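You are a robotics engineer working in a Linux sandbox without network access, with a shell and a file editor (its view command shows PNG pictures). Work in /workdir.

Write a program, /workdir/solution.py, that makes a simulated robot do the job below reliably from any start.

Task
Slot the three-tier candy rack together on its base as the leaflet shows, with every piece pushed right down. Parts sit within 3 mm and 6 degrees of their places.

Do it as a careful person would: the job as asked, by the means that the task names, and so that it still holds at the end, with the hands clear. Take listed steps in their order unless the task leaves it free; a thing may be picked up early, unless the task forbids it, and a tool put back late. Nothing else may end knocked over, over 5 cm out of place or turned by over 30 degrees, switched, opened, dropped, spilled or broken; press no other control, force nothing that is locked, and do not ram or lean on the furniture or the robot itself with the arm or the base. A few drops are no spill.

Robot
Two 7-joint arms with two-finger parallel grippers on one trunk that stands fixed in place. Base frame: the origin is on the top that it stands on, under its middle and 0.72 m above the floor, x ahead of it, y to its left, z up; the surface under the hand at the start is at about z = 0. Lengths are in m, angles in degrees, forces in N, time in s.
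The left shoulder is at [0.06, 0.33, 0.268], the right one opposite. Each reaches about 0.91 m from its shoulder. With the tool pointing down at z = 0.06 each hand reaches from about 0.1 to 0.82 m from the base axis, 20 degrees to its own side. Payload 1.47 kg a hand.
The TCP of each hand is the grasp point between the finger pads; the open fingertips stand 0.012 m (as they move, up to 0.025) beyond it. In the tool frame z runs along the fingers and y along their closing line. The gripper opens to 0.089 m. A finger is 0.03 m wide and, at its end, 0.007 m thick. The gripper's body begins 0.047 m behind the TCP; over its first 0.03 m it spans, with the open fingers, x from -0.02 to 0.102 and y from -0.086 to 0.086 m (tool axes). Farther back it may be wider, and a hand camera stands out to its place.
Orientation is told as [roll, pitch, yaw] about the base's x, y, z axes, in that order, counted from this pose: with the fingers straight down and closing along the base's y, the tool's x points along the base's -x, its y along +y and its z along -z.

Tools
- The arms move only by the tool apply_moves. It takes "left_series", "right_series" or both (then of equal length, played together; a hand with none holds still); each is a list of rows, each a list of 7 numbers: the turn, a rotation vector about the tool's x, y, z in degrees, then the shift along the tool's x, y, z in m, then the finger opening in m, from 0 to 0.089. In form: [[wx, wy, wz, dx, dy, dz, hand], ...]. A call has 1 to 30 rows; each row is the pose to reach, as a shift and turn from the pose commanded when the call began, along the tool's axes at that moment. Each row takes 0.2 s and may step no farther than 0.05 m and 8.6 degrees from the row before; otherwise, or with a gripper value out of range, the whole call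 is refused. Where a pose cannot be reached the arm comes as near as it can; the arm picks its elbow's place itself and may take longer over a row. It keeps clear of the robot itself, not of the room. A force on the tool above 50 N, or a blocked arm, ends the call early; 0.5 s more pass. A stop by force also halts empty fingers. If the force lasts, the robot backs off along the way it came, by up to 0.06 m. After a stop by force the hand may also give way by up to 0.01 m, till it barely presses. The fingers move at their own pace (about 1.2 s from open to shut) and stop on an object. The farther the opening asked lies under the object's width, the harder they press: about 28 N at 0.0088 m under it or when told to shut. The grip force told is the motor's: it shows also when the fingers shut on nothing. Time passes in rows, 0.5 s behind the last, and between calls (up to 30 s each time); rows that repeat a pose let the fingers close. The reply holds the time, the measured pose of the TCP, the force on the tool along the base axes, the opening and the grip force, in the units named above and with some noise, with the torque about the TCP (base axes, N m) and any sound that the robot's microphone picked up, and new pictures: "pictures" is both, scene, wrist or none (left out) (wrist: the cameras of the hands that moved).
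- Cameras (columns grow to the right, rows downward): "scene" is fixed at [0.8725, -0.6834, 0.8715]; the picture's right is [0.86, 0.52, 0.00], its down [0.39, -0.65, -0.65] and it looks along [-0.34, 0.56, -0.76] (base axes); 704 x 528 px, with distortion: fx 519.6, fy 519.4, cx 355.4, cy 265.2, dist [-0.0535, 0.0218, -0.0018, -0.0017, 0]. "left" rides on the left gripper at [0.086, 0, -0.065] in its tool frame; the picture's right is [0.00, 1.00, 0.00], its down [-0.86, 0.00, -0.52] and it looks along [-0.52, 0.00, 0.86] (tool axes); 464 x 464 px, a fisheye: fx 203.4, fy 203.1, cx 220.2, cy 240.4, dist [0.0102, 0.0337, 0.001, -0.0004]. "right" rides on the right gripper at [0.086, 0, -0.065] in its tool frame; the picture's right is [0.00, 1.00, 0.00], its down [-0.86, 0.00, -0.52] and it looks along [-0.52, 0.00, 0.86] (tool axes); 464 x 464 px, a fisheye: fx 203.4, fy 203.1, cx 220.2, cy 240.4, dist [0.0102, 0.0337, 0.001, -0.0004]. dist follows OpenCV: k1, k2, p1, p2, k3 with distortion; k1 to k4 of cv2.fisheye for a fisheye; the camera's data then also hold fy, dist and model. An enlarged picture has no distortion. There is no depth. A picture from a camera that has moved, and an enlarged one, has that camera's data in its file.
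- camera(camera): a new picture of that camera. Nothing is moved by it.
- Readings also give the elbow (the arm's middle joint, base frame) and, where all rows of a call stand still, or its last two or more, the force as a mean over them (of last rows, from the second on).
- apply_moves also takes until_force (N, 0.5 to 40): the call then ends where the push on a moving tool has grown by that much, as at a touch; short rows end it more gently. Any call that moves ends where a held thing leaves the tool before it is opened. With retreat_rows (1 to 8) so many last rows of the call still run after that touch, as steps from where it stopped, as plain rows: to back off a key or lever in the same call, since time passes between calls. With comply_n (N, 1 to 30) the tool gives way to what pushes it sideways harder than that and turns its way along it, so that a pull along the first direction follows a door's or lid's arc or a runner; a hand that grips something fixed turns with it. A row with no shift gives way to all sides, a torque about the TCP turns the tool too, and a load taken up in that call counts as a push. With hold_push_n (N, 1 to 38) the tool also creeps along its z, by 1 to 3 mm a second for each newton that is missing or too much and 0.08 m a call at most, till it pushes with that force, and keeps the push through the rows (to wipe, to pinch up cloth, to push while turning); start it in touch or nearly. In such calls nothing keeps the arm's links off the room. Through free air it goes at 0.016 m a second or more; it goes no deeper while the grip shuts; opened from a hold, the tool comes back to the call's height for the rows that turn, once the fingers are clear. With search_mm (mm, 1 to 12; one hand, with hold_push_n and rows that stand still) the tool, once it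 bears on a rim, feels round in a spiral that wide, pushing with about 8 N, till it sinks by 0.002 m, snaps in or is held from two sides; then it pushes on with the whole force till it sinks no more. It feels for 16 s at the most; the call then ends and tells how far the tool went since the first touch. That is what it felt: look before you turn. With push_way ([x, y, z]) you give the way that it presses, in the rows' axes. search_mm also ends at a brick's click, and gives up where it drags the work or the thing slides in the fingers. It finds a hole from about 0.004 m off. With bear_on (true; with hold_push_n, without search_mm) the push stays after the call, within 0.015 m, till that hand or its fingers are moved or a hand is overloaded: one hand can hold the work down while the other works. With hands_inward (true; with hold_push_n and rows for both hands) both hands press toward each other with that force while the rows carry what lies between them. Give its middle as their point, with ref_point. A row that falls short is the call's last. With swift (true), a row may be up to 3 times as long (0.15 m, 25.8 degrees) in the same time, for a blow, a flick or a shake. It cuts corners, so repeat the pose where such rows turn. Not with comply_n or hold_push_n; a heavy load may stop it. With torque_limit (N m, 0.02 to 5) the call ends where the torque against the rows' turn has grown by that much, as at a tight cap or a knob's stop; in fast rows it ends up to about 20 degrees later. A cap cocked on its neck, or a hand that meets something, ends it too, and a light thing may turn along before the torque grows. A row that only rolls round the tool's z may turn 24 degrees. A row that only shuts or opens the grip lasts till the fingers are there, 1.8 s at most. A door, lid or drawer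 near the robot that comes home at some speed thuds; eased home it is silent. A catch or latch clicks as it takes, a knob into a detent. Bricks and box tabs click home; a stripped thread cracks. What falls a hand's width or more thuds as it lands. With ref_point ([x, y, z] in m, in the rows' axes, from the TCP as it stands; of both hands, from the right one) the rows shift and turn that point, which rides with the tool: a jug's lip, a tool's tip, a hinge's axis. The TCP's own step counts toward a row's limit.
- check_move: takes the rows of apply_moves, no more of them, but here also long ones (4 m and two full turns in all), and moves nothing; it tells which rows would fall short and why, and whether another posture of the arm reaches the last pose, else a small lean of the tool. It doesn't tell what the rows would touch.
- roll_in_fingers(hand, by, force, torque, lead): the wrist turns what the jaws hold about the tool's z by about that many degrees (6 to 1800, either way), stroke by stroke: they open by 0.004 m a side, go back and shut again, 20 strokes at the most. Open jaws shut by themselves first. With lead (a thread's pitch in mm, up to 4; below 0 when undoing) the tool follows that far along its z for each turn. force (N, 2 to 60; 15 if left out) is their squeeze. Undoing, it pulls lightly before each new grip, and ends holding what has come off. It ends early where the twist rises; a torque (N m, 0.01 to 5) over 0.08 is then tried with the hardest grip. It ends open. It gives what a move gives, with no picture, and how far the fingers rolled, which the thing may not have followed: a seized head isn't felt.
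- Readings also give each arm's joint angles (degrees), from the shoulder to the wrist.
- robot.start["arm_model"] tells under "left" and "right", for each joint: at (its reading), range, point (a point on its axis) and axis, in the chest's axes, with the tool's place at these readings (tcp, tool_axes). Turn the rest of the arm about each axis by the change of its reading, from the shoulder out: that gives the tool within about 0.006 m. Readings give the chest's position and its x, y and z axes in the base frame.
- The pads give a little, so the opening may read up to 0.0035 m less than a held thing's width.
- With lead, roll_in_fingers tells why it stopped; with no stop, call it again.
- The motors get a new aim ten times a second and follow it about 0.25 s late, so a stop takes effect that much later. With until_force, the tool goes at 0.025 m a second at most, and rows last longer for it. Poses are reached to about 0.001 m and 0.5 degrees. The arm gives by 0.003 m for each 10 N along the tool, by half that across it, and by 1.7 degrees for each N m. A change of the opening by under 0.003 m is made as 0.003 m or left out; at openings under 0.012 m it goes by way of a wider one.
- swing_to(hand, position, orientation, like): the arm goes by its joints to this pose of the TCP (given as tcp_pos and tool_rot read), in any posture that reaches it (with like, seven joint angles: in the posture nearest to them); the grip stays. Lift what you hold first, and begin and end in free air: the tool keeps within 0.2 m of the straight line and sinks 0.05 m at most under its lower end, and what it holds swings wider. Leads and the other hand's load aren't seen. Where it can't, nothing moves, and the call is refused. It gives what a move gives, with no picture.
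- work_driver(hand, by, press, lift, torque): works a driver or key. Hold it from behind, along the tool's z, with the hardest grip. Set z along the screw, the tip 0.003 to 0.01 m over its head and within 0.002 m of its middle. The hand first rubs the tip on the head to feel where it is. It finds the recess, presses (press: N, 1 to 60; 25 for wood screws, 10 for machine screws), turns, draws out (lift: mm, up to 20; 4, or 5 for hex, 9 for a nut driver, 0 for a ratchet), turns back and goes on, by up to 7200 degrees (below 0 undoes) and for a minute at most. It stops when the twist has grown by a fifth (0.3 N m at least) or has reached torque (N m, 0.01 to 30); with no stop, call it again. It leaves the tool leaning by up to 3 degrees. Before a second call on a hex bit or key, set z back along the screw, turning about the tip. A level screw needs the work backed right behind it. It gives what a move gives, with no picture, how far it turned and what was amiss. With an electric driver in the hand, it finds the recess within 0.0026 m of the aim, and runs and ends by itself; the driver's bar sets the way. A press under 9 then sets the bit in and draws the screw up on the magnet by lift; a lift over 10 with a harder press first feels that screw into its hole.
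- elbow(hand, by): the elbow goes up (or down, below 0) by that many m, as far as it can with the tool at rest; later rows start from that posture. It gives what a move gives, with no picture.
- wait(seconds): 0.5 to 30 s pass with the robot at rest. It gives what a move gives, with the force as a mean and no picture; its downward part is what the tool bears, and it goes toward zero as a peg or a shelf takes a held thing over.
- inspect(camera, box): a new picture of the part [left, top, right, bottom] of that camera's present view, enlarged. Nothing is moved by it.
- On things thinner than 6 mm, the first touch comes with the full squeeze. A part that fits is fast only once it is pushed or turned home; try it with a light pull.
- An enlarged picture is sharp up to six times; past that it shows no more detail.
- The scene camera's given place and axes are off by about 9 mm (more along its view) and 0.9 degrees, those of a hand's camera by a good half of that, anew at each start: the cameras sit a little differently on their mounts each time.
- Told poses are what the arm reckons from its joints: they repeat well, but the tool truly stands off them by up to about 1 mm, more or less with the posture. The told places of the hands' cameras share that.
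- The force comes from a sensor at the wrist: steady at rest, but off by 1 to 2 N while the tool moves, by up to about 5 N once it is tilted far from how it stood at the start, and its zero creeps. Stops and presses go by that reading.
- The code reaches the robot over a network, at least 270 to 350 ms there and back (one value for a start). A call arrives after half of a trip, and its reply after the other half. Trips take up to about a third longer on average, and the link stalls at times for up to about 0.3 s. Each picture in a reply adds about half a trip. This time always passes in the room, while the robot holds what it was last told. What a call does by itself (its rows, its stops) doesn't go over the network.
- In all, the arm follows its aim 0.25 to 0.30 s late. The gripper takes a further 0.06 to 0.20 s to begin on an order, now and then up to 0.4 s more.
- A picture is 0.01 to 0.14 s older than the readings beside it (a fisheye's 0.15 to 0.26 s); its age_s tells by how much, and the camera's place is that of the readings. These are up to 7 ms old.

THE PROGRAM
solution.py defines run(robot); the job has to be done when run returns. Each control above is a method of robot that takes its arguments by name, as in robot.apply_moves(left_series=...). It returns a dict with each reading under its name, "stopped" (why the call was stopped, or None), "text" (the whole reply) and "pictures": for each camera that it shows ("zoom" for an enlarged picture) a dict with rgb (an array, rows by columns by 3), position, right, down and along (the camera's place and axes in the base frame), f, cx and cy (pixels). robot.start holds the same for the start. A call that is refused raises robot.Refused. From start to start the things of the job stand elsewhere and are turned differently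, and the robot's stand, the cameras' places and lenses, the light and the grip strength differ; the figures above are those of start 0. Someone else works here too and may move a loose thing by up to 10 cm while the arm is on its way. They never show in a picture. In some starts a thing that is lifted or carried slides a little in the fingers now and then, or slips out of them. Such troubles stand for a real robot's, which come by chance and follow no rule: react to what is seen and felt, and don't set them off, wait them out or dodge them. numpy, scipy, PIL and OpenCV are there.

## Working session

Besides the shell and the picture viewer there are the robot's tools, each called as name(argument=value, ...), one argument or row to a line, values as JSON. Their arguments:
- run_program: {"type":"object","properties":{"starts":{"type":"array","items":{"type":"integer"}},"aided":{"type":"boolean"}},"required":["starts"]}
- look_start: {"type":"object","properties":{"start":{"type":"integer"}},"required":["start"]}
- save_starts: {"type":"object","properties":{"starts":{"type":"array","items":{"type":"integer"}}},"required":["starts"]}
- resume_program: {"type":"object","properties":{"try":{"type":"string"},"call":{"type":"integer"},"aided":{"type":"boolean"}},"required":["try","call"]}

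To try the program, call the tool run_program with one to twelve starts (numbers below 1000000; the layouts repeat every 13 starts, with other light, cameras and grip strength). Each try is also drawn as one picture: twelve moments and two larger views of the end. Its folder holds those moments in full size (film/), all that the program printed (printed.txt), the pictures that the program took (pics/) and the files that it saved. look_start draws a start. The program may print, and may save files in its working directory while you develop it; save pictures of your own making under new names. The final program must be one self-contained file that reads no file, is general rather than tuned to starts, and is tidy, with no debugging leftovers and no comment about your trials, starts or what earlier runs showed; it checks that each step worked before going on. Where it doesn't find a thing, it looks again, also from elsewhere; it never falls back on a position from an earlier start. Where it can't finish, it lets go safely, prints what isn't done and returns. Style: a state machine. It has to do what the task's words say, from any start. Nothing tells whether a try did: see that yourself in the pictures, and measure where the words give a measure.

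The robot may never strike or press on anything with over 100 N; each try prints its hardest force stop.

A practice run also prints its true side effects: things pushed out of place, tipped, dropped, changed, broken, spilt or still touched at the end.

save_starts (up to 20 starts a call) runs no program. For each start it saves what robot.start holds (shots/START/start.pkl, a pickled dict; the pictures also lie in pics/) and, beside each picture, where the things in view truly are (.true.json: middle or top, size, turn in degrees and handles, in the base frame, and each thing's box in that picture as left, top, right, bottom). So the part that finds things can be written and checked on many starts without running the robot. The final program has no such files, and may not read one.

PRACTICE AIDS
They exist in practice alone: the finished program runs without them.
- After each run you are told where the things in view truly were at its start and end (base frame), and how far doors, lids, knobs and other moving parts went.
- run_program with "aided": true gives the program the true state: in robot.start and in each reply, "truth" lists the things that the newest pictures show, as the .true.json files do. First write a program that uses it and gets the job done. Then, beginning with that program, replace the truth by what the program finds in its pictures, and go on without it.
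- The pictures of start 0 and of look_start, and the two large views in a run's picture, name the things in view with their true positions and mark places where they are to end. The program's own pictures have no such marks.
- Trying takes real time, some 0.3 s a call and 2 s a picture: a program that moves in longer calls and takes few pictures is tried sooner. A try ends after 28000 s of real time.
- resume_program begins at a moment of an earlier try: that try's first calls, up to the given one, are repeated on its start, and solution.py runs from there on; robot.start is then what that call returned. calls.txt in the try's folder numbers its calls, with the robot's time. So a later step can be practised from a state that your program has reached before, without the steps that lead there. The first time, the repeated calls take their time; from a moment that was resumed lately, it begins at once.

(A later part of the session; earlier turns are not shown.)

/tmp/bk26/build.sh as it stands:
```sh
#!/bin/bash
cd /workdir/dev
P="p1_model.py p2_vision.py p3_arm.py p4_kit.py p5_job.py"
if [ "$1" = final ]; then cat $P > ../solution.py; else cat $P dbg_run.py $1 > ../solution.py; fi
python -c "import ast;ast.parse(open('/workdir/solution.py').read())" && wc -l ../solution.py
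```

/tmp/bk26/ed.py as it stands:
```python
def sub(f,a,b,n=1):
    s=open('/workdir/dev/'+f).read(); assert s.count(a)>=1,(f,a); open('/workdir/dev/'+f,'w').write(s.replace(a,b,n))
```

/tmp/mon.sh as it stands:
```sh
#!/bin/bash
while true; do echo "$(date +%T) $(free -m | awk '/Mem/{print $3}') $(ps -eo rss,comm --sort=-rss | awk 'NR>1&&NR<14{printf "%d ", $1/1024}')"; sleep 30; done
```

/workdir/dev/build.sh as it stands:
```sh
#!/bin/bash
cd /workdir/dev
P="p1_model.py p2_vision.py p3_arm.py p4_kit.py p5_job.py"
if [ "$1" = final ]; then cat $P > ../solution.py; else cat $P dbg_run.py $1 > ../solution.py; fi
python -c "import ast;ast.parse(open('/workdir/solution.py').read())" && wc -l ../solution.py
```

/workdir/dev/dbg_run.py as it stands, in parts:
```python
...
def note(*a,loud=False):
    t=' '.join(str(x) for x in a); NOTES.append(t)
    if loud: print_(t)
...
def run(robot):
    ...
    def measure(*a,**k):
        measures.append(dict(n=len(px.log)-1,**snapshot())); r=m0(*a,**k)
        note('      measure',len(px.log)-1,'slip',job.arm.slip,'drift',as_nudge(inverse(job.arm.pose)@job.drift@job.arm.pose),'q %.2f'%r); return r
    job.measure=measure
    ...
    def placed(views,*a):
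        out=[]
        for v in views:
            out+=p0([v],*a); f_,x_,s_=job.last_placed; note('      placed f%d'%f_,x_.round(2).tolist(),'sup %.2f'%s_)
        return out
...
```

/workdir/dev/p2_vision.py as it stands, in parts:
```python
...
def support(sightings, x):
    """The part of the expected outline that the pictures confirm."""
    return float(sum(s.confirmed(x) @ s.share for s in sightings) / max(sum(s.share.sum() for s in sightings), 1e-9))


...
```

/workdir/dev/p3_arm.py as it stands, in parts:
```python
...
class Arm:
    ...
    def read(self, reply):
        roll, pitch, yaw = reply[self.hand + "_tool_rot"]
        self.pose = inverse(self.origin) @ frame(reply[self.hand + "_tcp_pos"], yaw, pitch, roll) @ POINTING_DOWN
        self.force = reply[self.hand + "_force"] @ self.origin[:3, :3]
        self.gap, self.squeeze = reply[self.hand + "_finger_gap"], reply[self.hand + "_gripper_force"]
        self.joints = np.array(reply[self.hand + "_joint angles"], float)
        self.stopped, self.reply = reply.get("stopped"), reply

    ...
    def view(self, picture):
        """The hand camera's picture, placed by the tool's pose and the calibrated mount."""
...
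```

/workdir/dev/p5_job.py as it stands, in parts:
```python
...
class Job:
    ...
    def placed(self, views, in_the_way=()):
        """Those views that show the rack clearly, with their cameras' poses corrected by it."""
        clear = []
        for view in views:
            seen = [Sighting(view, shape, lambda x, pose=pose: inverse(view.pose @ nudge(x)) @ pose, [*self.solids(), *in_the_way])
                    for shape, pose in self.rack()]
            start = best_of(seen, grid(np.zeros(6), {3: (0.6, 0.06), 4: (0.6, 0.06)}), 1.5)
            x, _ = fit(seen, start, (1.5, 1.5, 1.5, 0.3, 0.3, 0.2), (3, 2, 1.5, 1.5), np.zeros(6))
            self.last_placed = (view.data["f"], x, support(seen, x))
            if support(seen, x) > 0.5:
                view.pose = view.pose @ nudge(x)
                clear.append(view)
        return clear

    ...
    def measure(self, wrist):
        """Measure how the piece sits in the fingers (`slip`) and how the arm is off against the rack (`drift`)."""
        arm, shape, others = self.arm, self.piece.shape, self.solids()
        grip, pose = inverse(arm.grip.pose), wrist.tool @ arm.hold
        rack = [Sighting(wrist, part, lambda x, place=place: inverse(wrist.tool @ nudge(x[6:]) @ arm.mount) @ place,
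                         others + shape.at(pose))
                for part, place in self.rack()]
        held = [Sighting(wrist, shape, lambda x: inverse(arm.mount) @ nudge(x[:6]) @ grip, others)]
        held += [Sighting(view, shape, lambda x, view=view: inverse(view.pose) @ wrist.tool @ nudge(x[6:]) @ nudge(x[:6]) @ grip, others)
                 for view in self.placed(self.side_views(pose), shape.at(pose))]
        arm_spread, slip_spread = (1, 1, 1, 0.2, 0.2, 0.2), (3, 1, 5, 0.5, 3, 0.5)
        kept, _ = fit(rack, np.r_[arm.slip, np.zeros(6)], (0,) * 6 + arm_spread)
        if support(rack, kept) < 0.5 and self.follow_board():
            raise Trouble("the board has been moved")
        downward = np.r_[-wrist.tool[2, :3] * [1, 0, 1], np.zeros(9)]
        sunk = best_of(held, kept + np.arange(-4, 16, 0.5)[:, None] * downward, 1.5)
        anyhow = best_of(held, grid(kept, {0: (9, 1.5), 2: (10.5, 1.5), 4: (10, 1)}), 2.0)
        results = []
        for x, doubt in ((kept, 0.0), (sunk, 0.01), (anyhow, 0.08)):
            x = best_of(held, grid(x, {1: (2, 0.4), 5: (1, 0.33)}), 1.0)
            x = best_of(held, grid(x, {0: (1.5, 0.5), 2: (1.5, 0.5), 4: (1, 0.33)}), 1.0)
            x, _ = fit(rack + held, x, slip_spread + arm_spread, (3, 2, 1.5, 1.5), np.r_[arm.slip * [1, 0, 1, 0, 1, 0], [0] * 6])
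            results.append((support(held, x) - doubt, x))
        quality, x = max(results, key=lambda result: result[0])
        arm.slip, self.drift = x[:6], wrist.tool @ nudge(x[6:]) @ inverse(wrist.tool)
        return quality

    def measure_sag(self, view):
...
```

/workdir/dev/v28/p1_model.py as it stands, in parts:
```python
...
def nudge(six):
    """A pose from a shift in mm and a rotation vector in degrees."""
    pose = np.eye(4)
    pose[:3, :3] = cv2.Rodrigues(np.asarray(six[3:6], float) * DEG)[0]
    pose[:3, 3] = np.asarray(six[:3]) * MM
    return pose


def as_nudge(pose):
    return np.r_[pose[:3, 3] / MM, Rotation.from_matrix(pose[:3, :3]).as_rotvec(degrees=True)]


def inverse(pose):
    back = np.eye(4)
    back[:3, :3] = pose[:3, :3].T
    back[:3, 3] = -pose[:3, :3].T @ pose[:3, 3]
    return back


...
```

```bash
cd /workdir/dev; mkdir -p v33; cp p?_*.py dbg_run.py v33/; python - <<'E'
exec(open('ed.py').read())
sub('p5_job.py','''            self.last_placed = (view.data["f"], x, support(seen, x))
''','')
sub('p5_job.py','''        quality, x = max(results, key=lambda result: result[0])
        arm.slip, self.drift = x[:6], wrist.tool @ nudge(x[6:]) @ inverse(wrist.tool)
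        return quality
''','''        _, x = max(results, key=lambda result: result[0])
        arm.slip, self.drift = x[:6], wrist.tool @ nudge(x[6:]) @ inverse(wrist.tool)
''')
sub('dbg_run.py',''','q %.2f'%r); return r''','''); return r''')
sub('dbg_run.py','''            out+=p0([v],*a); f_,x_,s_=job.last_placed; note('      placed f%d'%f_,x_.round(2).tolist(),'sup %.2f'%s_)''','''            b=v.pose; ok=p0([v],*a); out+=ok; note('      placed f%d'%v.data['f'],as_nudge(inverse(b)@v.pose).round(2).tolist() if ok else 'UNCLEAR')''')
E
cat p2_vision.py
```

```text
# ---------------------------------------------------------------- pictures and outline fitting

DARK_LEVEL = 0.03
FAR = 9.0
STANDING, LOOSE = (3, 3, 1, 0.5, 0.5, 2), (5, 5, 5, 4, 4, 4)
WIDE_REACHES = (10, 6, 4, 2.5, 1.5, 1.5)
STATIONS = np.linspace(0.08, 0.92, 7)


def pixel_grid(image):
    return np.dstack(np.indices(image.shape[:2])[::-1]).astype(np.float32)


def edge_tensor(image, thin=False):
    """The colour gradient's structure tensor (xx, xy, yy), alike for faint and strong edges; `thin` keeps their crests only."""
    level = np.log(image + DARK_LEVEL) / 2
    gx, gy = (cv2.Sobel(level, cv2.CV_32F, *order, scale=1 / 8) for order in ((1, 0), (0, 1)))
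    xx, xy, yy = (gx * gx).mean(2), (gx * gy).mean(2), (gy * gy).mean(2)
    power = xx + yy
    gain = 1 / (power + 0.03 ** 2)
    if thin:
        angle = np.arctan2(2 * xy, xx - yy) / 2
        across = np.dstack([np.cos(angle), np.sin(angle)])
        beside = np.maximum(*(cv2.remap(power, pixel_grid(image) + step, None, cv2.INTER_LINEAR) for step in (across, -across)))
        gain = 2.5 * (power >= beside) / (power + 0.02 ** 2)
    return (np.dstack([xx, xy, yy]) * gain[..., None]).astype(np.float32)


class View:
    """One picture with its lens; `told` is the camera's pose as the robot reckons it."""

    def __init__(self, picture):
        self.data = picture
        self.image = cv2.GaussianBlur((picture["rgb"].astype(np.float32) / 255) ** 2, (0, 0), 0.6)
        self.told = np.eye(4)
        axes = np.array([picture["right"], picture["down"], picture["along"]]).T
        self.told[:3, :3] = Rotation.from_matrix(axes).as_matrix()
        self.told[:3, 3] = picture["position"]
        self.pose = self.told
        self.hiders, self.slopes, self.tensor, self.old_edges = [], {}, edge_tensor(self.image), 0
        self.novel = self.changed = np.ones((*self.image.shape[:2], 1), np.float32)
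        self.depth, self.surface = FAR * self.novel, None

    def project(self, points):
        """Pixels of points that are given in the camera's frame."""
        data = self.data
        x, y, z = np.moveaxis(points, -1, 0)
        if data.get("model") == "fisheye":
            k = data["dist"]
            radius = np.hypot(x, y) + 1e-12
            angle = np.minimum(np.arctan2(radius, z), 1.6)
            a2 = angle * angle
            scale = angle * (1 + a2 * (k[0] + a2 * (k[1] + a2 * (k[2] + a2 * k[3])))) / radius
            x, y = x * scale, y * scale
        else:
            z = np.maximum(z, 1e-4)
            x, y = np.clip(x / z, -3, 3), np.clip(y / z, -3, 3)
            if data.get("model") == "radial":
                k = data["dist"]
                r2 = x * x + y * y
                gain = 1 + r2 * (k[0] + r2 * (k[1] + r2 * k[4]))
                x, y = (x * gain + 2 * k[2] * x * y + k[3] * (r2 + 2 * x * x),
                        y * gain + k[2] * (r2 + 2 * y * y) + 2 * k[3] * x * y)
        return np.stack([data["f"] * x + data["cx"], data.get("fy", data["f"]) * y + data["cy"]], -1)

    def inside(self, pixels, margin=4):
        height, width = self.image.shape[:2]
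        x, y = np.moveaxis(pixels, -1, 0)
        good = (x > margin) & (y > margin) & (x < width - 1 - margin) & (y < height - 1 - margin)
        if self.data.get("model") == "fisheye":
            good &= np.hypot(x - self.data["cx"], y - self.data["cy"]) < 0.515 * width - margin
        return good

    def sample(self, pixels, image=None):
        image = self.image if image is None else image
        flat = np.asarray(pixels, np.float32).reshape(-1, 2)
        padded = np.resize(flat, (-(-len(flat) // 1024) * 1024, 2)).reshape(-1, 1024, 2)
        values = cv2.remap(image, padded, None, cv2.INTER_LINEAR, borderMode=cv2.BORDER_REPLICATE)
        return values.reshape(padded.size // 2, -1)[:len(flat)].reshape(*pixels.shape[:-1], -1)

    def slope_field(self, blur):
        """The edges' tensor, spread over `blur` pixels."""
        if blur not in self.slopes:
            self.slopes[blur] = cv2.GaussianBlur(self.tensor, (0, 0), blur)
        return self.slopes[blur]

    def agreement(self, pixels, ways, blur):
        """How well the picture has edges at these pixels that run these ways, from -1 to 1."""
        xx, xy, yy = np.moveaxis(self.sample(pixels, self.slope_field(blur)), -1, 0)
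        wx, wy = np.moveaxis(ways, -1, 0)
        return ((xx - yy) * (wy * wy - wx * wx) - 4 * xy * wx * wy) / (wx * wx + wy * wy + 1e-12) * self.inside(pixels)

    def pixels_of(self, points):
        """Pixels of points that are given in the jig's frame."""
        return self.project(carry(inverse(self.pose), points))

    def rays(self, pixels):
        """The lines of sight through pixels of an enlarged picture, in the camera's frame, one metre deep."""
        level = (pixels - [self.data["cx"], self.data["cy"]]) / self.data["f"]
        return np.concatenate([level, np.ones_like(level[..., :1])], -1)

    def compare(self, earlier, unknown):
        """Mark where the picture differs from an earlier one from the same place; that says nothing behind `unknown` solids."""
        points = carry(inverse(earlier.told) @ self.told, 0.4 * self.rays(pixel_grid(self.image)))
        before = earlier.sample(earlier.project(points))
        new, old = (np.log(image + DARK_LEVEL) / 2 for image in (self.image, before))
        old += np.median(new - old, axis=(0, 1))
        near = np.ones((3, 3))
        difference = np.maximum(new - cv2.dilate(old, near), cv2.erode(old, near) - new).max(2)
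        changed = (cv2.blur(np.maximum(difference, 0), (3, 3)) > 0.02).astype(np.uint8)
        self.old_edges = edge_tensor(before, thin=True)
        for solid in unknown:
            outline = cv2.convexHull(self.pixels_of(corners_of([solid])).astype(np.int32))
            cv2.fillConvexPoly(changed, outline, 1)
            cv2.fillConvexPoly(self.old_edges, outline, (0, 0, 0))
        self.changed = cv2.dilate(changed, np.ones((7, 7)))[..., None].astype(np.float32)

    def ignore(self, things, solids):
        """Blank out the edges and the print of known things, a list of (shape, pose), for the search after unknown ones."""
        known = np.zeros(self.image.shape[:2], np.uint8)
        for shape, pose in things:
            sighting = Sighting(self, shape, lambda x: inverse(self.pose) @ pose, solids)
            sighting.choose(None)
            sighting.search(3)
            for pixel, along in zip([*sighting.pixels, *sighting.target], 2 * [*sighting.along]):
                cv2.line(known, *np.round([pixel - 2 * along, pixel + 2 * along]).astype(int).tolist(), 1, 4)
            spots = carry(pose, shape.printed)
            spots = carry(inverse(self.pose), spots[~hidden(self.pose[:3, 3], spots, solids)])
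            for pixel, depth in zip(self.project(spots), spots[:, 2]):
                if depth > 0.05:
                    cv2.circle(known, np.round(pixel).astype(int).tolist(), int(0.007 / depth * self.data["f"]) + 1, 1, -1)
        self.novel = 1 - known[..., None].astype(np.float32)
        self.tensor, self.slopes = self.novel * self.changed * (edge_tensor(self.image, thin=True) - self.old_edges), {}

    def sound(self, solids):
        """Work out where each pixel's line of sight meets the known solids."""
        pixels = pixel_grid(self.image)
        coarse = self.rays(pixels[1::3, 1::3])
        depth = first_hit(self.pose[:3, 3], carry(self.pose, coarse.reshape(-1, 3)), solids + self.hiders, slack=0)
        depth = self.sample((pixels - 1) / 3, np.float32(np.clip(depth, 0.01, FAR).reshape(coarse.shape[:2])))
        self.surface = carry(self.pose, self.rays(pixels) * depth)
        self.depth = cv2.dilate(depth, np.ones((7, 7)))[..., None]

    def shows(self, points, pixels):
        """Which points, given in the camera's frame and with their pixels, are in the picture and before the known solids."""
        return self.inside(pixels) & (points[..., 2] > 0.05) & (points[..., 2] < self.sample(pixels, self.depth)[..., 0] + 2 * MM)

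    def flatten(self, others):
        """Take out the grain, print and shadows on the known solids, which the other views show at the same places."""
        marks, count = 0, 0
        for other in others:
            points = carry(inverse(other.pose), self.surface)
            pixels = other.project(points)
            shown = other.shows(points, pixels)[..., None]
            marks, count = marks + shown * edge_tensor(other.sample(pixels), thin=True), count + shown
        self.tensor, self.slopes = np.float32(self.tensor - self.novel * self.changed * marks / np.maximum(count, 1)), {}


def first_hit(eye, points, hiders, slack=0.3 * MM):
    """For each point, the part of the way from the eye at which it meets one of the hiders, a list of (pose, boxes)."""
    first = np.full(len(points), np.inf)
    for pose, boxes in hiders:
        back = inverse(pose)
        origin = carry(back, eye)
        rays = carry(back, points) - origin
        rays[np.abs(rays) < 1e-9] = 1e-9
        a = (boxes[:, None, 0] + slack - origin) / rays
        b = (boxes[:, None, 1] - slack - origin) / rays
        enter, leave = np.minimum(a, b).max(2), np.maximum(a, b).min(2)
        first = np.minimum(first, np.where((enter < leave) & (leave > 0), enter, np.inf).min(0))
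    return first


def hidden(eye, points, hiders):
    return first_hit(eye, points, hiders) < 0.995


class Sighting:
    """The edge points of a shape that one view should show, and where the picture really has them.

    `place(x)` gives the shape's pose in the camera's frame for the unknowns x.
    """

    def __init__(self, view, shape, place, others=()):
        self.view, self.shape, self.place = view, shape, place
        to_camera = inverse(view.pose)
        self.hiders = [(to_camera @ pose, boxes) for pose, boxes in list(others) + view.hiders]

    def choose(self, x):
        shape, view, pose = self.shape, self.view, self.place(x)
        points = carry(pose, shape.points)
        rays = points / np.linalg.norm(points, axis=1)[:, None]
        facing_a = -np.sum(rays * (shape.normal_a @ pose[:3, :3].T), 1)
        facing_b = -np.sum(rays * (shape.normal_b @ pose[:3, :3].T), 1)
        pixels = view.project(points)
        along = view.project(points + MM * shape.ways @ pose[:3, :3].T) - pixels
        scale = np.linalg.norm(along, axis=1)
        good = np.where(shape.rounded, facing_a * facing_b < 0, np.maximum(facing_a, facing_b) > 0.12)
        good &= view.inside(pixels) & (scale > 0.2) & (points[:, 2] > 0.005)
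        index = np.flatnonzero(good)
        index = index[~hidden(np.zeros(3), points[index], self.hiders + shape.at(pose))]
        self.index, self.points, self.pixels = index, shape.points[index], pixels[index]
        self.along = along[index] / scale[index, None]
        self.across = self.along[:, ::-1] * [1, -1]
        dark = view.project(points[index] + MM * shape.dark[index] @ pose[:3, :3].T) - self.pixels
        self.darker = np.sign(np.round(np.sum(dark * self.across, 1), 6))
        self.share = np.clip(scale[index] * 1.5, 0.3, 1)
        self.novel, self.changed = (mask[(*np.round(self.pixels[:, ::-1]).astype(int).T, 0)] for mask in (view.novel, view.changed))

    def search(self, reach):
        """Find the edge nearest to each point, up to `reach` pixels across it."""
        count = len(self.points)
        self.weight, self.target = np.zeros(count), self.pixels
        if not count:
            return
        steps = np.arange(-reach - 1.5, reach + 1.51, 0.5)
        line = self.pixels[:, None] + steps[:, None] * self.across[:, None]
        profile = sum(self.view.sample(line + s * self.along[:, None]) for s in (-1, 0, 1)) / 3
        slope = profile[:, 2:] - profile[:, :-2]
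        strength = np.where(self.darker[:, None] != 0, np.maximum(-self.darker[:, None] * slope.mean(2), 0),
                            np.sqrt((slope ** 2).mean(2)))
        before, middle, after = strength[:, :-2], strength[:, 1:-1], strength[:, 2:]
        offsets = steps[2:-2]
        contrast = middle / (profile[:, 2:-2].mean(2) + DARK_LEVEL) / 2
        merit = np.where((middle >= before) & (middle > after), np.sqrt(contrast), 0) * np.exp(-(offsets / reach) ** 2)
        rows, best = np.arange(count), merit.argmax(1)
        a, b, c = before[rows, best], middle[rows, best], after[rows, best]
        offset = offsets[best] + 0.25 * np.clip((c - a) / np.maximum(2 * b - a - c, 1e-9), -1, 1)
        self.target = self.pixels + offset[:, None] * self.across
        self.weight = (merit[rows, best] > 0) * np.clip((contrast[rows, best] - 0.008) / 0.04, 0, 1) * self.share

    def misses(self, x):
        return np.sum((self.view.project(carry(self.place(x), self.points)) - self.target) * self.across, 1)

    def confirmed(self, x):
        return (self.changed * self.weight > 0.15 * self.share) & (np.abs(self.misses(x)) < 0.8)

    def scores(self, candidates, blur):
        """How well the picture's edges agree with the outline for each candidate of the unknowns."""
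        if not len(self.points):
            return np.zeros(len(candidates))
        pick = slice(None, None, 1 + len(self.points) * len(candidates) // 500000)
        poses = np.array([self.place(x) for x in candidates])
        pixels = self.view.project(self.points[pick] @ poses[:, :3, :3].transpose(0, 2, 1) + poses[:, None, :3, 3])
        return self.view.agreement(pixels, self.along[pick], blur) @ self.share[pick] * pick.step


def fit(sightings, x, spread, reaches=(4, 2.5, 1.5, 1.5), prior=None):
    """Adjust the unknowns until the outlines lie on the picture's edges; returns them and their errors.

    `spread` tells how far each unknown may plausibly be from `prior`; those with none stay as they are.
    """
    x, spread = np.array(x, float), np.array(spread, float)
    prior = x.copy() if prior is None else np.array(prior, float)
    free = np.flatnonzero(spread > 0)
    for reach in reaches:
        for sighting in sightings:
            sighting.choose(x)
            sighting.search(reach)
        trust = np.concatenate([s.weight for s in sightings])
        for _ in range(3):
            misses = np.concatenate([s.misses(x) for s in sightings])
            slopes = np.array([np.concatenate([s.misses(x + 0.01 * np.eye(len(x))[i]) for s in sightings]) - misses
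                               for i in free]).T / 0.01
            weight = trust / (1 + (misses / (0.25 * reach)) ** 2) ** 2 / 0.7 ** 2
            normal = slopes.T @ (slopes * weight[:, None]) + np.diag(spread[free] ** -2)
            x[free] -= np.linalg.solve(normal, slopes.T @ (weight * misses) + (x - prior)[free] / spread[free] ** 2)
    errors = np.zeros(len(x))
    errors[free] = np.sqrt(np.diag(np.linalg.inv(normal)))
    return x, errors


def grid(x, spans):
    """All combinations of steps round x; `spans` maps an unknown's index to (range, step)."""
    axes = [np.arange(-round(span / step), round(span / step) + 1) * step for span, step in spans.values()]
    candidates = np.tile(np.array(x, float), (int(np.prod([len(a) for a in axes])), 1))
    candidates[:, list(spans)] += np.stack(np.meshgrid(*axes, indexing="ij"), -1).reshape(len(candidates), -1)
    return candidates


def best_of(sightings, candidates, blur):
    total = np.zeros(len(candidates))
    for sighting in sightings:
        sighting.choose(candidates[len(candidates) // 2])
        total += sighting.scores(candidates, blur)
    return candidates[total.argmax()]


def support(sightings, x):
    """The part of the expected outline that the pictures confirm."""
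    return float(sum(s.confirmed(x) @ s.share for s in sightings) / max(sum(s.share.sum() for s in sightings), 1e-9))


def plan_view(view, centre, half, cell):
    """Edge fields of the picture as laid onto the level plane through `centre`: two for lines, two for slopes."""
    steps = np.arange(-half, half + 1) * cell
    plane = np.dstack([*np.meshgrid(steps, steps), np.zeros((len(steps), len(steps)))]) + centre
    points = carry(inverse(view.pose), plane)
    pixels = view.project(points)
    seen = cv2.erode((view.inside(pixels) & (points[..., 2] > 0)).astype(np.uint8), np.ones((3, 3)))
    level = np.log(view.sample(pixels) + DARK_LEVEL) / 2
    gx, gy = (cv2.Sobel(level, cv2.CV_32F, *order, scale=1 / 8) for order in ((1, 0), (0, 1)))
    xx, xy, yy = (gx * gx).mean(2), (gx * gy).mean(2), (gy * gy).mean(2)
    power = xx + yy + 0.015 ** 2
    root = np.sqrt(xx + yy + 0.06 ** 2)
    return [field * seen for field in ((xx - yy) / power, 2 * xy / power, gx.mean(2) / root, gy.mean(2) / root)]


def scan(view, shape, pose, reach, turns, count=4, cell=2 * MM):
    """The likeliest poses of a shape that has been shifted by up to `reach` and turned by one of `turns`."""
    rotation, centre = pose[:3, :3], pose[:3, 3]
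    upward = np.maximum(shape.normal_a @ rotation[2], shape.normal_b @ rotation[2]) > 0.95
    keep = upward & (np.abs(shape.ways @ rotation[2]) < 0.2)
    points, ways, dark = (v[keep] @ rotation.T for v in (shape.points, shape.ways, shape.dark))
    radius = int(np.hypot(points[:, 0], points[:, 1]).max() / cell) + 3
    half = int(reach / cell) + radius
    levels = np.round(points[:, 2] / (4 * MM))
    fields = {level: plan_view(view, centre + EZ * points[levels == level, 2].mean(), half, cell)
              for level in np.unique(levels)}
    peaks = []
    for turn in turns:
        spin = frame(yaw=turn)[:3, :3]
        column, row = np.round((points @ spin.T)[:, :2] / cell).astype(int).T + radius
        (wx, wy), (dx, dy) = (ways @ spin.T).T[:2], (dark @ spin.T).T[:2]
        plain = ~dark.any(1)
        weights = [plain * (wy * wy - wx * wx), plain * -2 * wx * wy, -2 * dx, -2 * dy]
        total = 0
        for level, level_fields in fields.items():
            for field, weight in zip(level_fields, weights):
                kernel = np.zeros((2 * radius + 1, 2 * radius + 1), np.float32)
                np.add.at(kernel, (row, column), weight * (levels == level))
                if kernel.any():
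                    total = total + cv2.filter2D(field, -1, kernel)[radius:-radius, radius:-radius]
        total = cv2.GaussianBlur(total, (0, 0), 0.8)
        rows, columns = np.nonzero(total == cv2.dilate(total, np.ones((11, 11))))
        for i in np.argsort(-total[rows, columns])[:count]:
            peaks.append((total[rows[i], columns[i]], turn, (np.array([columns[i], rows[i]]) - half + radius) * cell))
    best = []
    for _, turn, shift in sorted(peaks, key=lambda peak: -peak[0]):
        if all(np.linalg.norm(shift - other) > 0.02 or abs(wrap(turn - other_turn)) > 15 for other_turn, other in best):
            best.append((turn, shift))
    return [frame(centre + [*shift, 0], turn) @ frame(-centre) @ pose for turn, shift in best[:count]]


class Match:
    """A shape fitted to some views, starting from a pose.

    `spread` is in mm and degrees along the shape's own axes; `spans` asks for a grid search beforehand.
    `evidence` weighs the confirmed against the missing outline, leaving out the edges of known things.
    """

    def __init__(self, views, shape, pose, spread, others=(), spans=None, reaches=(4, 2.5, 1.5, 1.5)):
        self.sightings = [Sighting(view, shape, lambda x, view=view: inverse(view.pose) @ pose @ nudge(x), others)
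                          for view in views]
        start = best_of(self.sightings, grid(np.zeros(6), spans), 1.0) if spans else np.zeros(6)
        self.change, self.errors = fit(self.sightings, start, spread, reaches)
        self.shape, self.pose = shape, pose @ nudge(self.change)
        self.seen = max(len(s.points) for s in self.sightings) / len(shape.points)
        self.support = support(self.sightings, self.change)
        self.evidence = sum((3 * s.confirmed(self.change) - 2) @ (s.share * s.novel) for s in self.sightings) / len(shape.points)
        confirmed = np.concatenate([s.confirmed(self.change)[s.darker != 0] for s in self.sightings])
        self.slots = confirmed.mean() if len(confirmed) else 0.0


def hand_eye(views, guess):
    """The camera's mount and the base's pose that explain several views of the base, and how well they do."""
    close = views[1:-1]
    seen = [Match([view], BASE, guess, (10, 10, 15, 0.5, 0.5, 2), spans={0: (21, 3), 1: (21, 3), 2: (20, 5)}).pose
            for view in close]
    slopes = np.vstack([np.hstack([-view.pose[:3, :3], guess[:3, :3]]) for view in close])
    offsets = np.concatenate([pose[:3, 3] - guess[:3, 3] for pose in seen]) / MM
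    shifts = np.linalg.solve(slopes.T @ slopes + np.diag([0.1] * 3 + [0.001] * 3), slopes.T @ offsets)
    turn = np.mean([wrap(heading(pose) - heading(guess)) for pose in seen])
    sightings = [Sighting(view, BASE, lambda x, view=view: inverse(view.pose @ nudge(x[:6])) @ guess @ nudge(x[6:]))
                 for view in views]
    x, _ = fit(sightings, np.r_[shifts[:3], 0, 0, 0, shifts[3:], 0, 0, turn],
               (6, 6, 6, 0.7, 0.7, 0.7, 15, 15, 20, 0.1, 0.1, 3), (6, 4, 2.5, 1.5, 1.5), np.zeros(12))
    return support(sightings, x), CAMERA_MOUNT @ nudge(x[:6]), guess @ nudge(x[6:])


def segments(view, longest):
    """The ends of the clearest unexplained straight edges in a picture, in brightness or in colour."""
    red, green, blue = np.moveaxis(np.sqrt(view.image), -1, 0)
    detector = cv2.createLineSegmentDetector(quant=1.0)
    found = [detector.detect(np.clip(255 * level, 0, 255).astype(np.uint8))[0]
             for level in (green, 0.2 + 1.5 * (red - blue) / (red + blue + 0.2))]
    ends = np.vstack([np.zeros((0, 4))] + [part.reshape(-1, 4) for part in found if part is not None]).reshape(-1, 2, 2)
    spans = ends[:, 1:] - ends[:, :1]
    lengths = np.linalg.norm(spans[:, 0], axis=1)
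    clarity = view.agreement(ends[:, :1] + STATIONS[:, None] * spans, spans, 1.5).mean(1)
    merit = clarity * lengths * (lengths < longest)
    return ends[np.argsort(-merit)[:min(140, np.sum(merit > 0.5))]]


def edges_in_space(views, centre, depth, longest, known):
    """Straight edges off the known solids that several undistorted views agree on, the clearest first."""
    found = []
    for view in views:
        distance = np.linalg.norm(centre - view.pose[:3, 3])
        ranges, step = np.linspace(max(0.85 * distance - depth, 0.05), distance + depth, 200, retstep=True)
        first, last = np.nonzero(np.abs(ranges - ranges[:, None]) < 0.85 * longest)
        for start, end in segments(view, longest / (0.6 * distance) * view.data["f"]):
            line = start + np.r_[0, STATIONS, 1][:, None] * (end - start)
            points = carry(view.pose, view.rays(line)[:, None] * ranges[:, None])
            within = (points[..., 2] > (TABLE_Z - 4) * MM) & (np.linalg.norm(points - centre, axis=2) < 1.2 * depth + longest / 2)
            i, j = (index[within[0, first] & within[-1, last]] for index in (first, last))
            lengths = np.linalg.norm(points[0, i] - points[-1, j], axis=1)
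            keep = (lengths < longest) & (np.abs(i - j) * step < 0.85 * lengths)
            i, j, lengths = i[keep], j[keep], lengths[keep]
            if not len(i):
                continue
            picks = np.round((1 / ((1 - STATIONS) / ranges[i, None] + STATIONS / ranges[j, None]) - ranges[0]) / step).astype(int)
            votes = []
            for other in views:
                if other is not view:
                    seen = other.pixels_of(points)
                    field = other.sample(seen, other.slope_field(1.5)) * other.inside(seen)[..., None]
                    xx, xy, yy = field[np.arange(1, len(line) - 1), picks].mean(1).T
                    wx, wy = (seen[-1, j] - seen[0, i]).T
                    votes.append(((xx - yy) * (wy * wy - wx * wx) - 4 * xy * wx * wy) / (wx * wx + wy * wy + 1e-12))
            votes = np.sort(votes, axis=0)[:-1].mean(0)
            best = votes.argmax()
            a, b = points[0, i[best]], points[-1, j[best]]
            if distances(np.linspace(a, b, 3), known).max() > 2.5 * MM:
                found.append((votes[best] * np.sqrt(lengths[best]), a, b))
    return [edge[1:] for edge in sorted(found, key=lambda edge: -edge[0])]


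def outline_scores(views, shape, poses, blur):
    """How much of the shape's outline the views show for each of many poses."""
    if len(poses) > 2000:
        return np.concatenate([outline_scores(views, shape, half, blur) for half in np.array_split(poses, 2)])
    pick = np.flatnonzero(~shape.rounded)
    pick = pick[::1 + len(pick) // 60]
    total = 0
    for view in views:
        placed = (inverse(view.pose) @ poses).astype(np.float32)
        turn, origin = placed[:, :3, :3].transpose(0, 2, 1), placed[:, None, :3, 3]
        points = shape.points[pick].astype(np.float32) @ turn + origin
        sight = (origin @ placed[:, :3, :3])[:, 0]
        facing = [sight @ normals[pick].T + np.sum(shape.points[pick] * normals[pick], 1) < 0
                  for normals in (shape.normal_a, shape.normal_b)]
        pixels = view.project(points)
        ways = view.project(points + (MM * shape.ways[pick]).astype(np.float32) @ turn) - pixels
        shown = (facing[0] | facing[1]) & view.shows(points, pixels)
        extent = shown * np.linalg.norm(ways, axis=2) * points[..., 2] / (MM * view.data["f"])
        expected = 0.2 / blur ** 2 * view.sample(pixels, view.novel)[..., 0]
        total = total + np.sum((np.minimum(view.agreement(pixels, ways, blur), 0.6 / blur) - expected) * extent, 1)
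    return total


def buried(shape, pose, known):
    """Whether most of the shape's outline lies in or on the known solids."""
    return np.mean(distances(carry(pose, shape.points[::8]), known) < MM) > 0.55


def jolts(shape, size, count, dice):
    """Random shifts and turns about the shape's middle that move its outline by about `size` mm."""
    steps = dice.normal(size=(count, 6)) * np.repeat([size, size * MM / shape.radius / DEG], 3)
    return [frame(shape.middle) @ nudge(step) @ frame(-shape.middle) for step in steps]


def likely_poses(views, shape, centre, depth, known, count=20):
    """Poses of a shape anyhow in space: each clear edge is tried as each of its long edges, rolled all round."""
    rolls = np.array([frame(yaw=angle) for angle in range(0, 360, 5)])
    hint = np.array([0.31, 0.57, 0.76])
    ranked = []
    for a, b in edges_in_space(views, centre, depth, shape.lines[0][0] + 0.015, known)[:60]:
        poses = np.array([pointing(seen, b - a, hint) @ rolls @ inverse(pointing(own, q - p, hint))
                          for length, *ends in shape.lines if length + 0.015 > np.linalg.norm(b - a)
                          for p, q in (ends, ends[::-1]) for seen, own in ((a, p), (b, q))])
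        above = (poses[..., 2, :3] @ shape.points[::20].T).min(2) + poses[..., 2, 3] > (TABLE_Z - 8) * MM
        scores = np.full(above.shape, -np.inf)
        scores[above] = outline_scores(views, shape, poses[above], 2.0) if above.any() else []
        ranked += [poses[k, scores[k].argmax()] for k in np.argsort(-scores.max(1))[:10] if above[k].any()]
    if not ranked:
        return []
    poses, dice = np.array(ranked), np.random.default_rng(0)
    for blur, size, crowd in ((2.0, 3.0, 150), (2.0, 2.0, 100), (2.0, 2.0, 80), (1.5, 1.5, 60),
                              (1.5, 1.0, 50), (1.0, 1.0, 40), (1.0, 0.6, 30), (1.0, 0.4, 30)):
        trials = poses[:, None] @ np.array([np.eye(4), *jolts(shape, size, 40, dice)])
        scores = outline_scores(views, shape, trials.reshape(-1, 4, 4), blur).reshape(len(poses), -1)
        poses = trials[np.arange(len(poses)), scores.argmax(1)][np.argsort(-scores.max(1))]
        places = (poses @ frame(shape.middle))[:, :3, 3]
        better_nearby = np.tril(np.linalg.norm(places[:, None] - places, axis=2) < 0.03, -1).sum(1)
        poses = poses[better_nearby < crowd][:4 * crowd]
    best = []
    for pose in poses:
        if len(best) < count and not buried(shape, pose, known) and all(misfit(shape, pose, other) > 1.5 * MM for other in best):
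            best.append(pose)
    return best


def misfit(shape, a, b):
    """The mean distance between the shape's outlines at two poses, whichever way round it lies."""
    return cKDTree(carry(a, shape.points)).query(carry(b, shape.points[::4]))[0].mean()


def best_match(views, shape, centre, depth, known, guesses):
    """The match of a shape that the unexplained edges bear out best, be it flat on the known solids or raised above them."""
    def worth(found):
        return -np.inf if buried(shape, found.pose, known) else found.evidence

    for view in views:
        view.sound(known)
    lying = likely_poses(views, shape, centre, depth, known)
    for view in views:
        view.flatten([other for other in views if other is not view])
    raised = likely_poses(views, shape, centre, depth, known)
    best = max((Match(views, shape, guess, (8, 8, 8, 4, 4, 4), known, reaches=(9, 6, 4, 2.5, 1.5))
                for guess in lying + raised + guesses), key=worth, default=None)
    for jolt in jolts(shape, 3.5, 24, np.random.default_rng(0)) if best else ():
        best = max(best, Match(views, shape, best.pose @ jolt, LOOSE, known), key=worth)
    return best if best and worth(best) > -np.inf else None
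```

```bash
cd /workdir/dev; ./build.sh; ps aux | grep mon.sh | head -2
```

```text
2260 ../solution.py
agent     2503  0.0  0.0   4320  2696 ?        S    04:57   0:00 grep mon.sh
agent    31517  0.0  0.1   5392  4244 ?        S    02:27   0:00 /bin/bash /tmp/mon.sh
```

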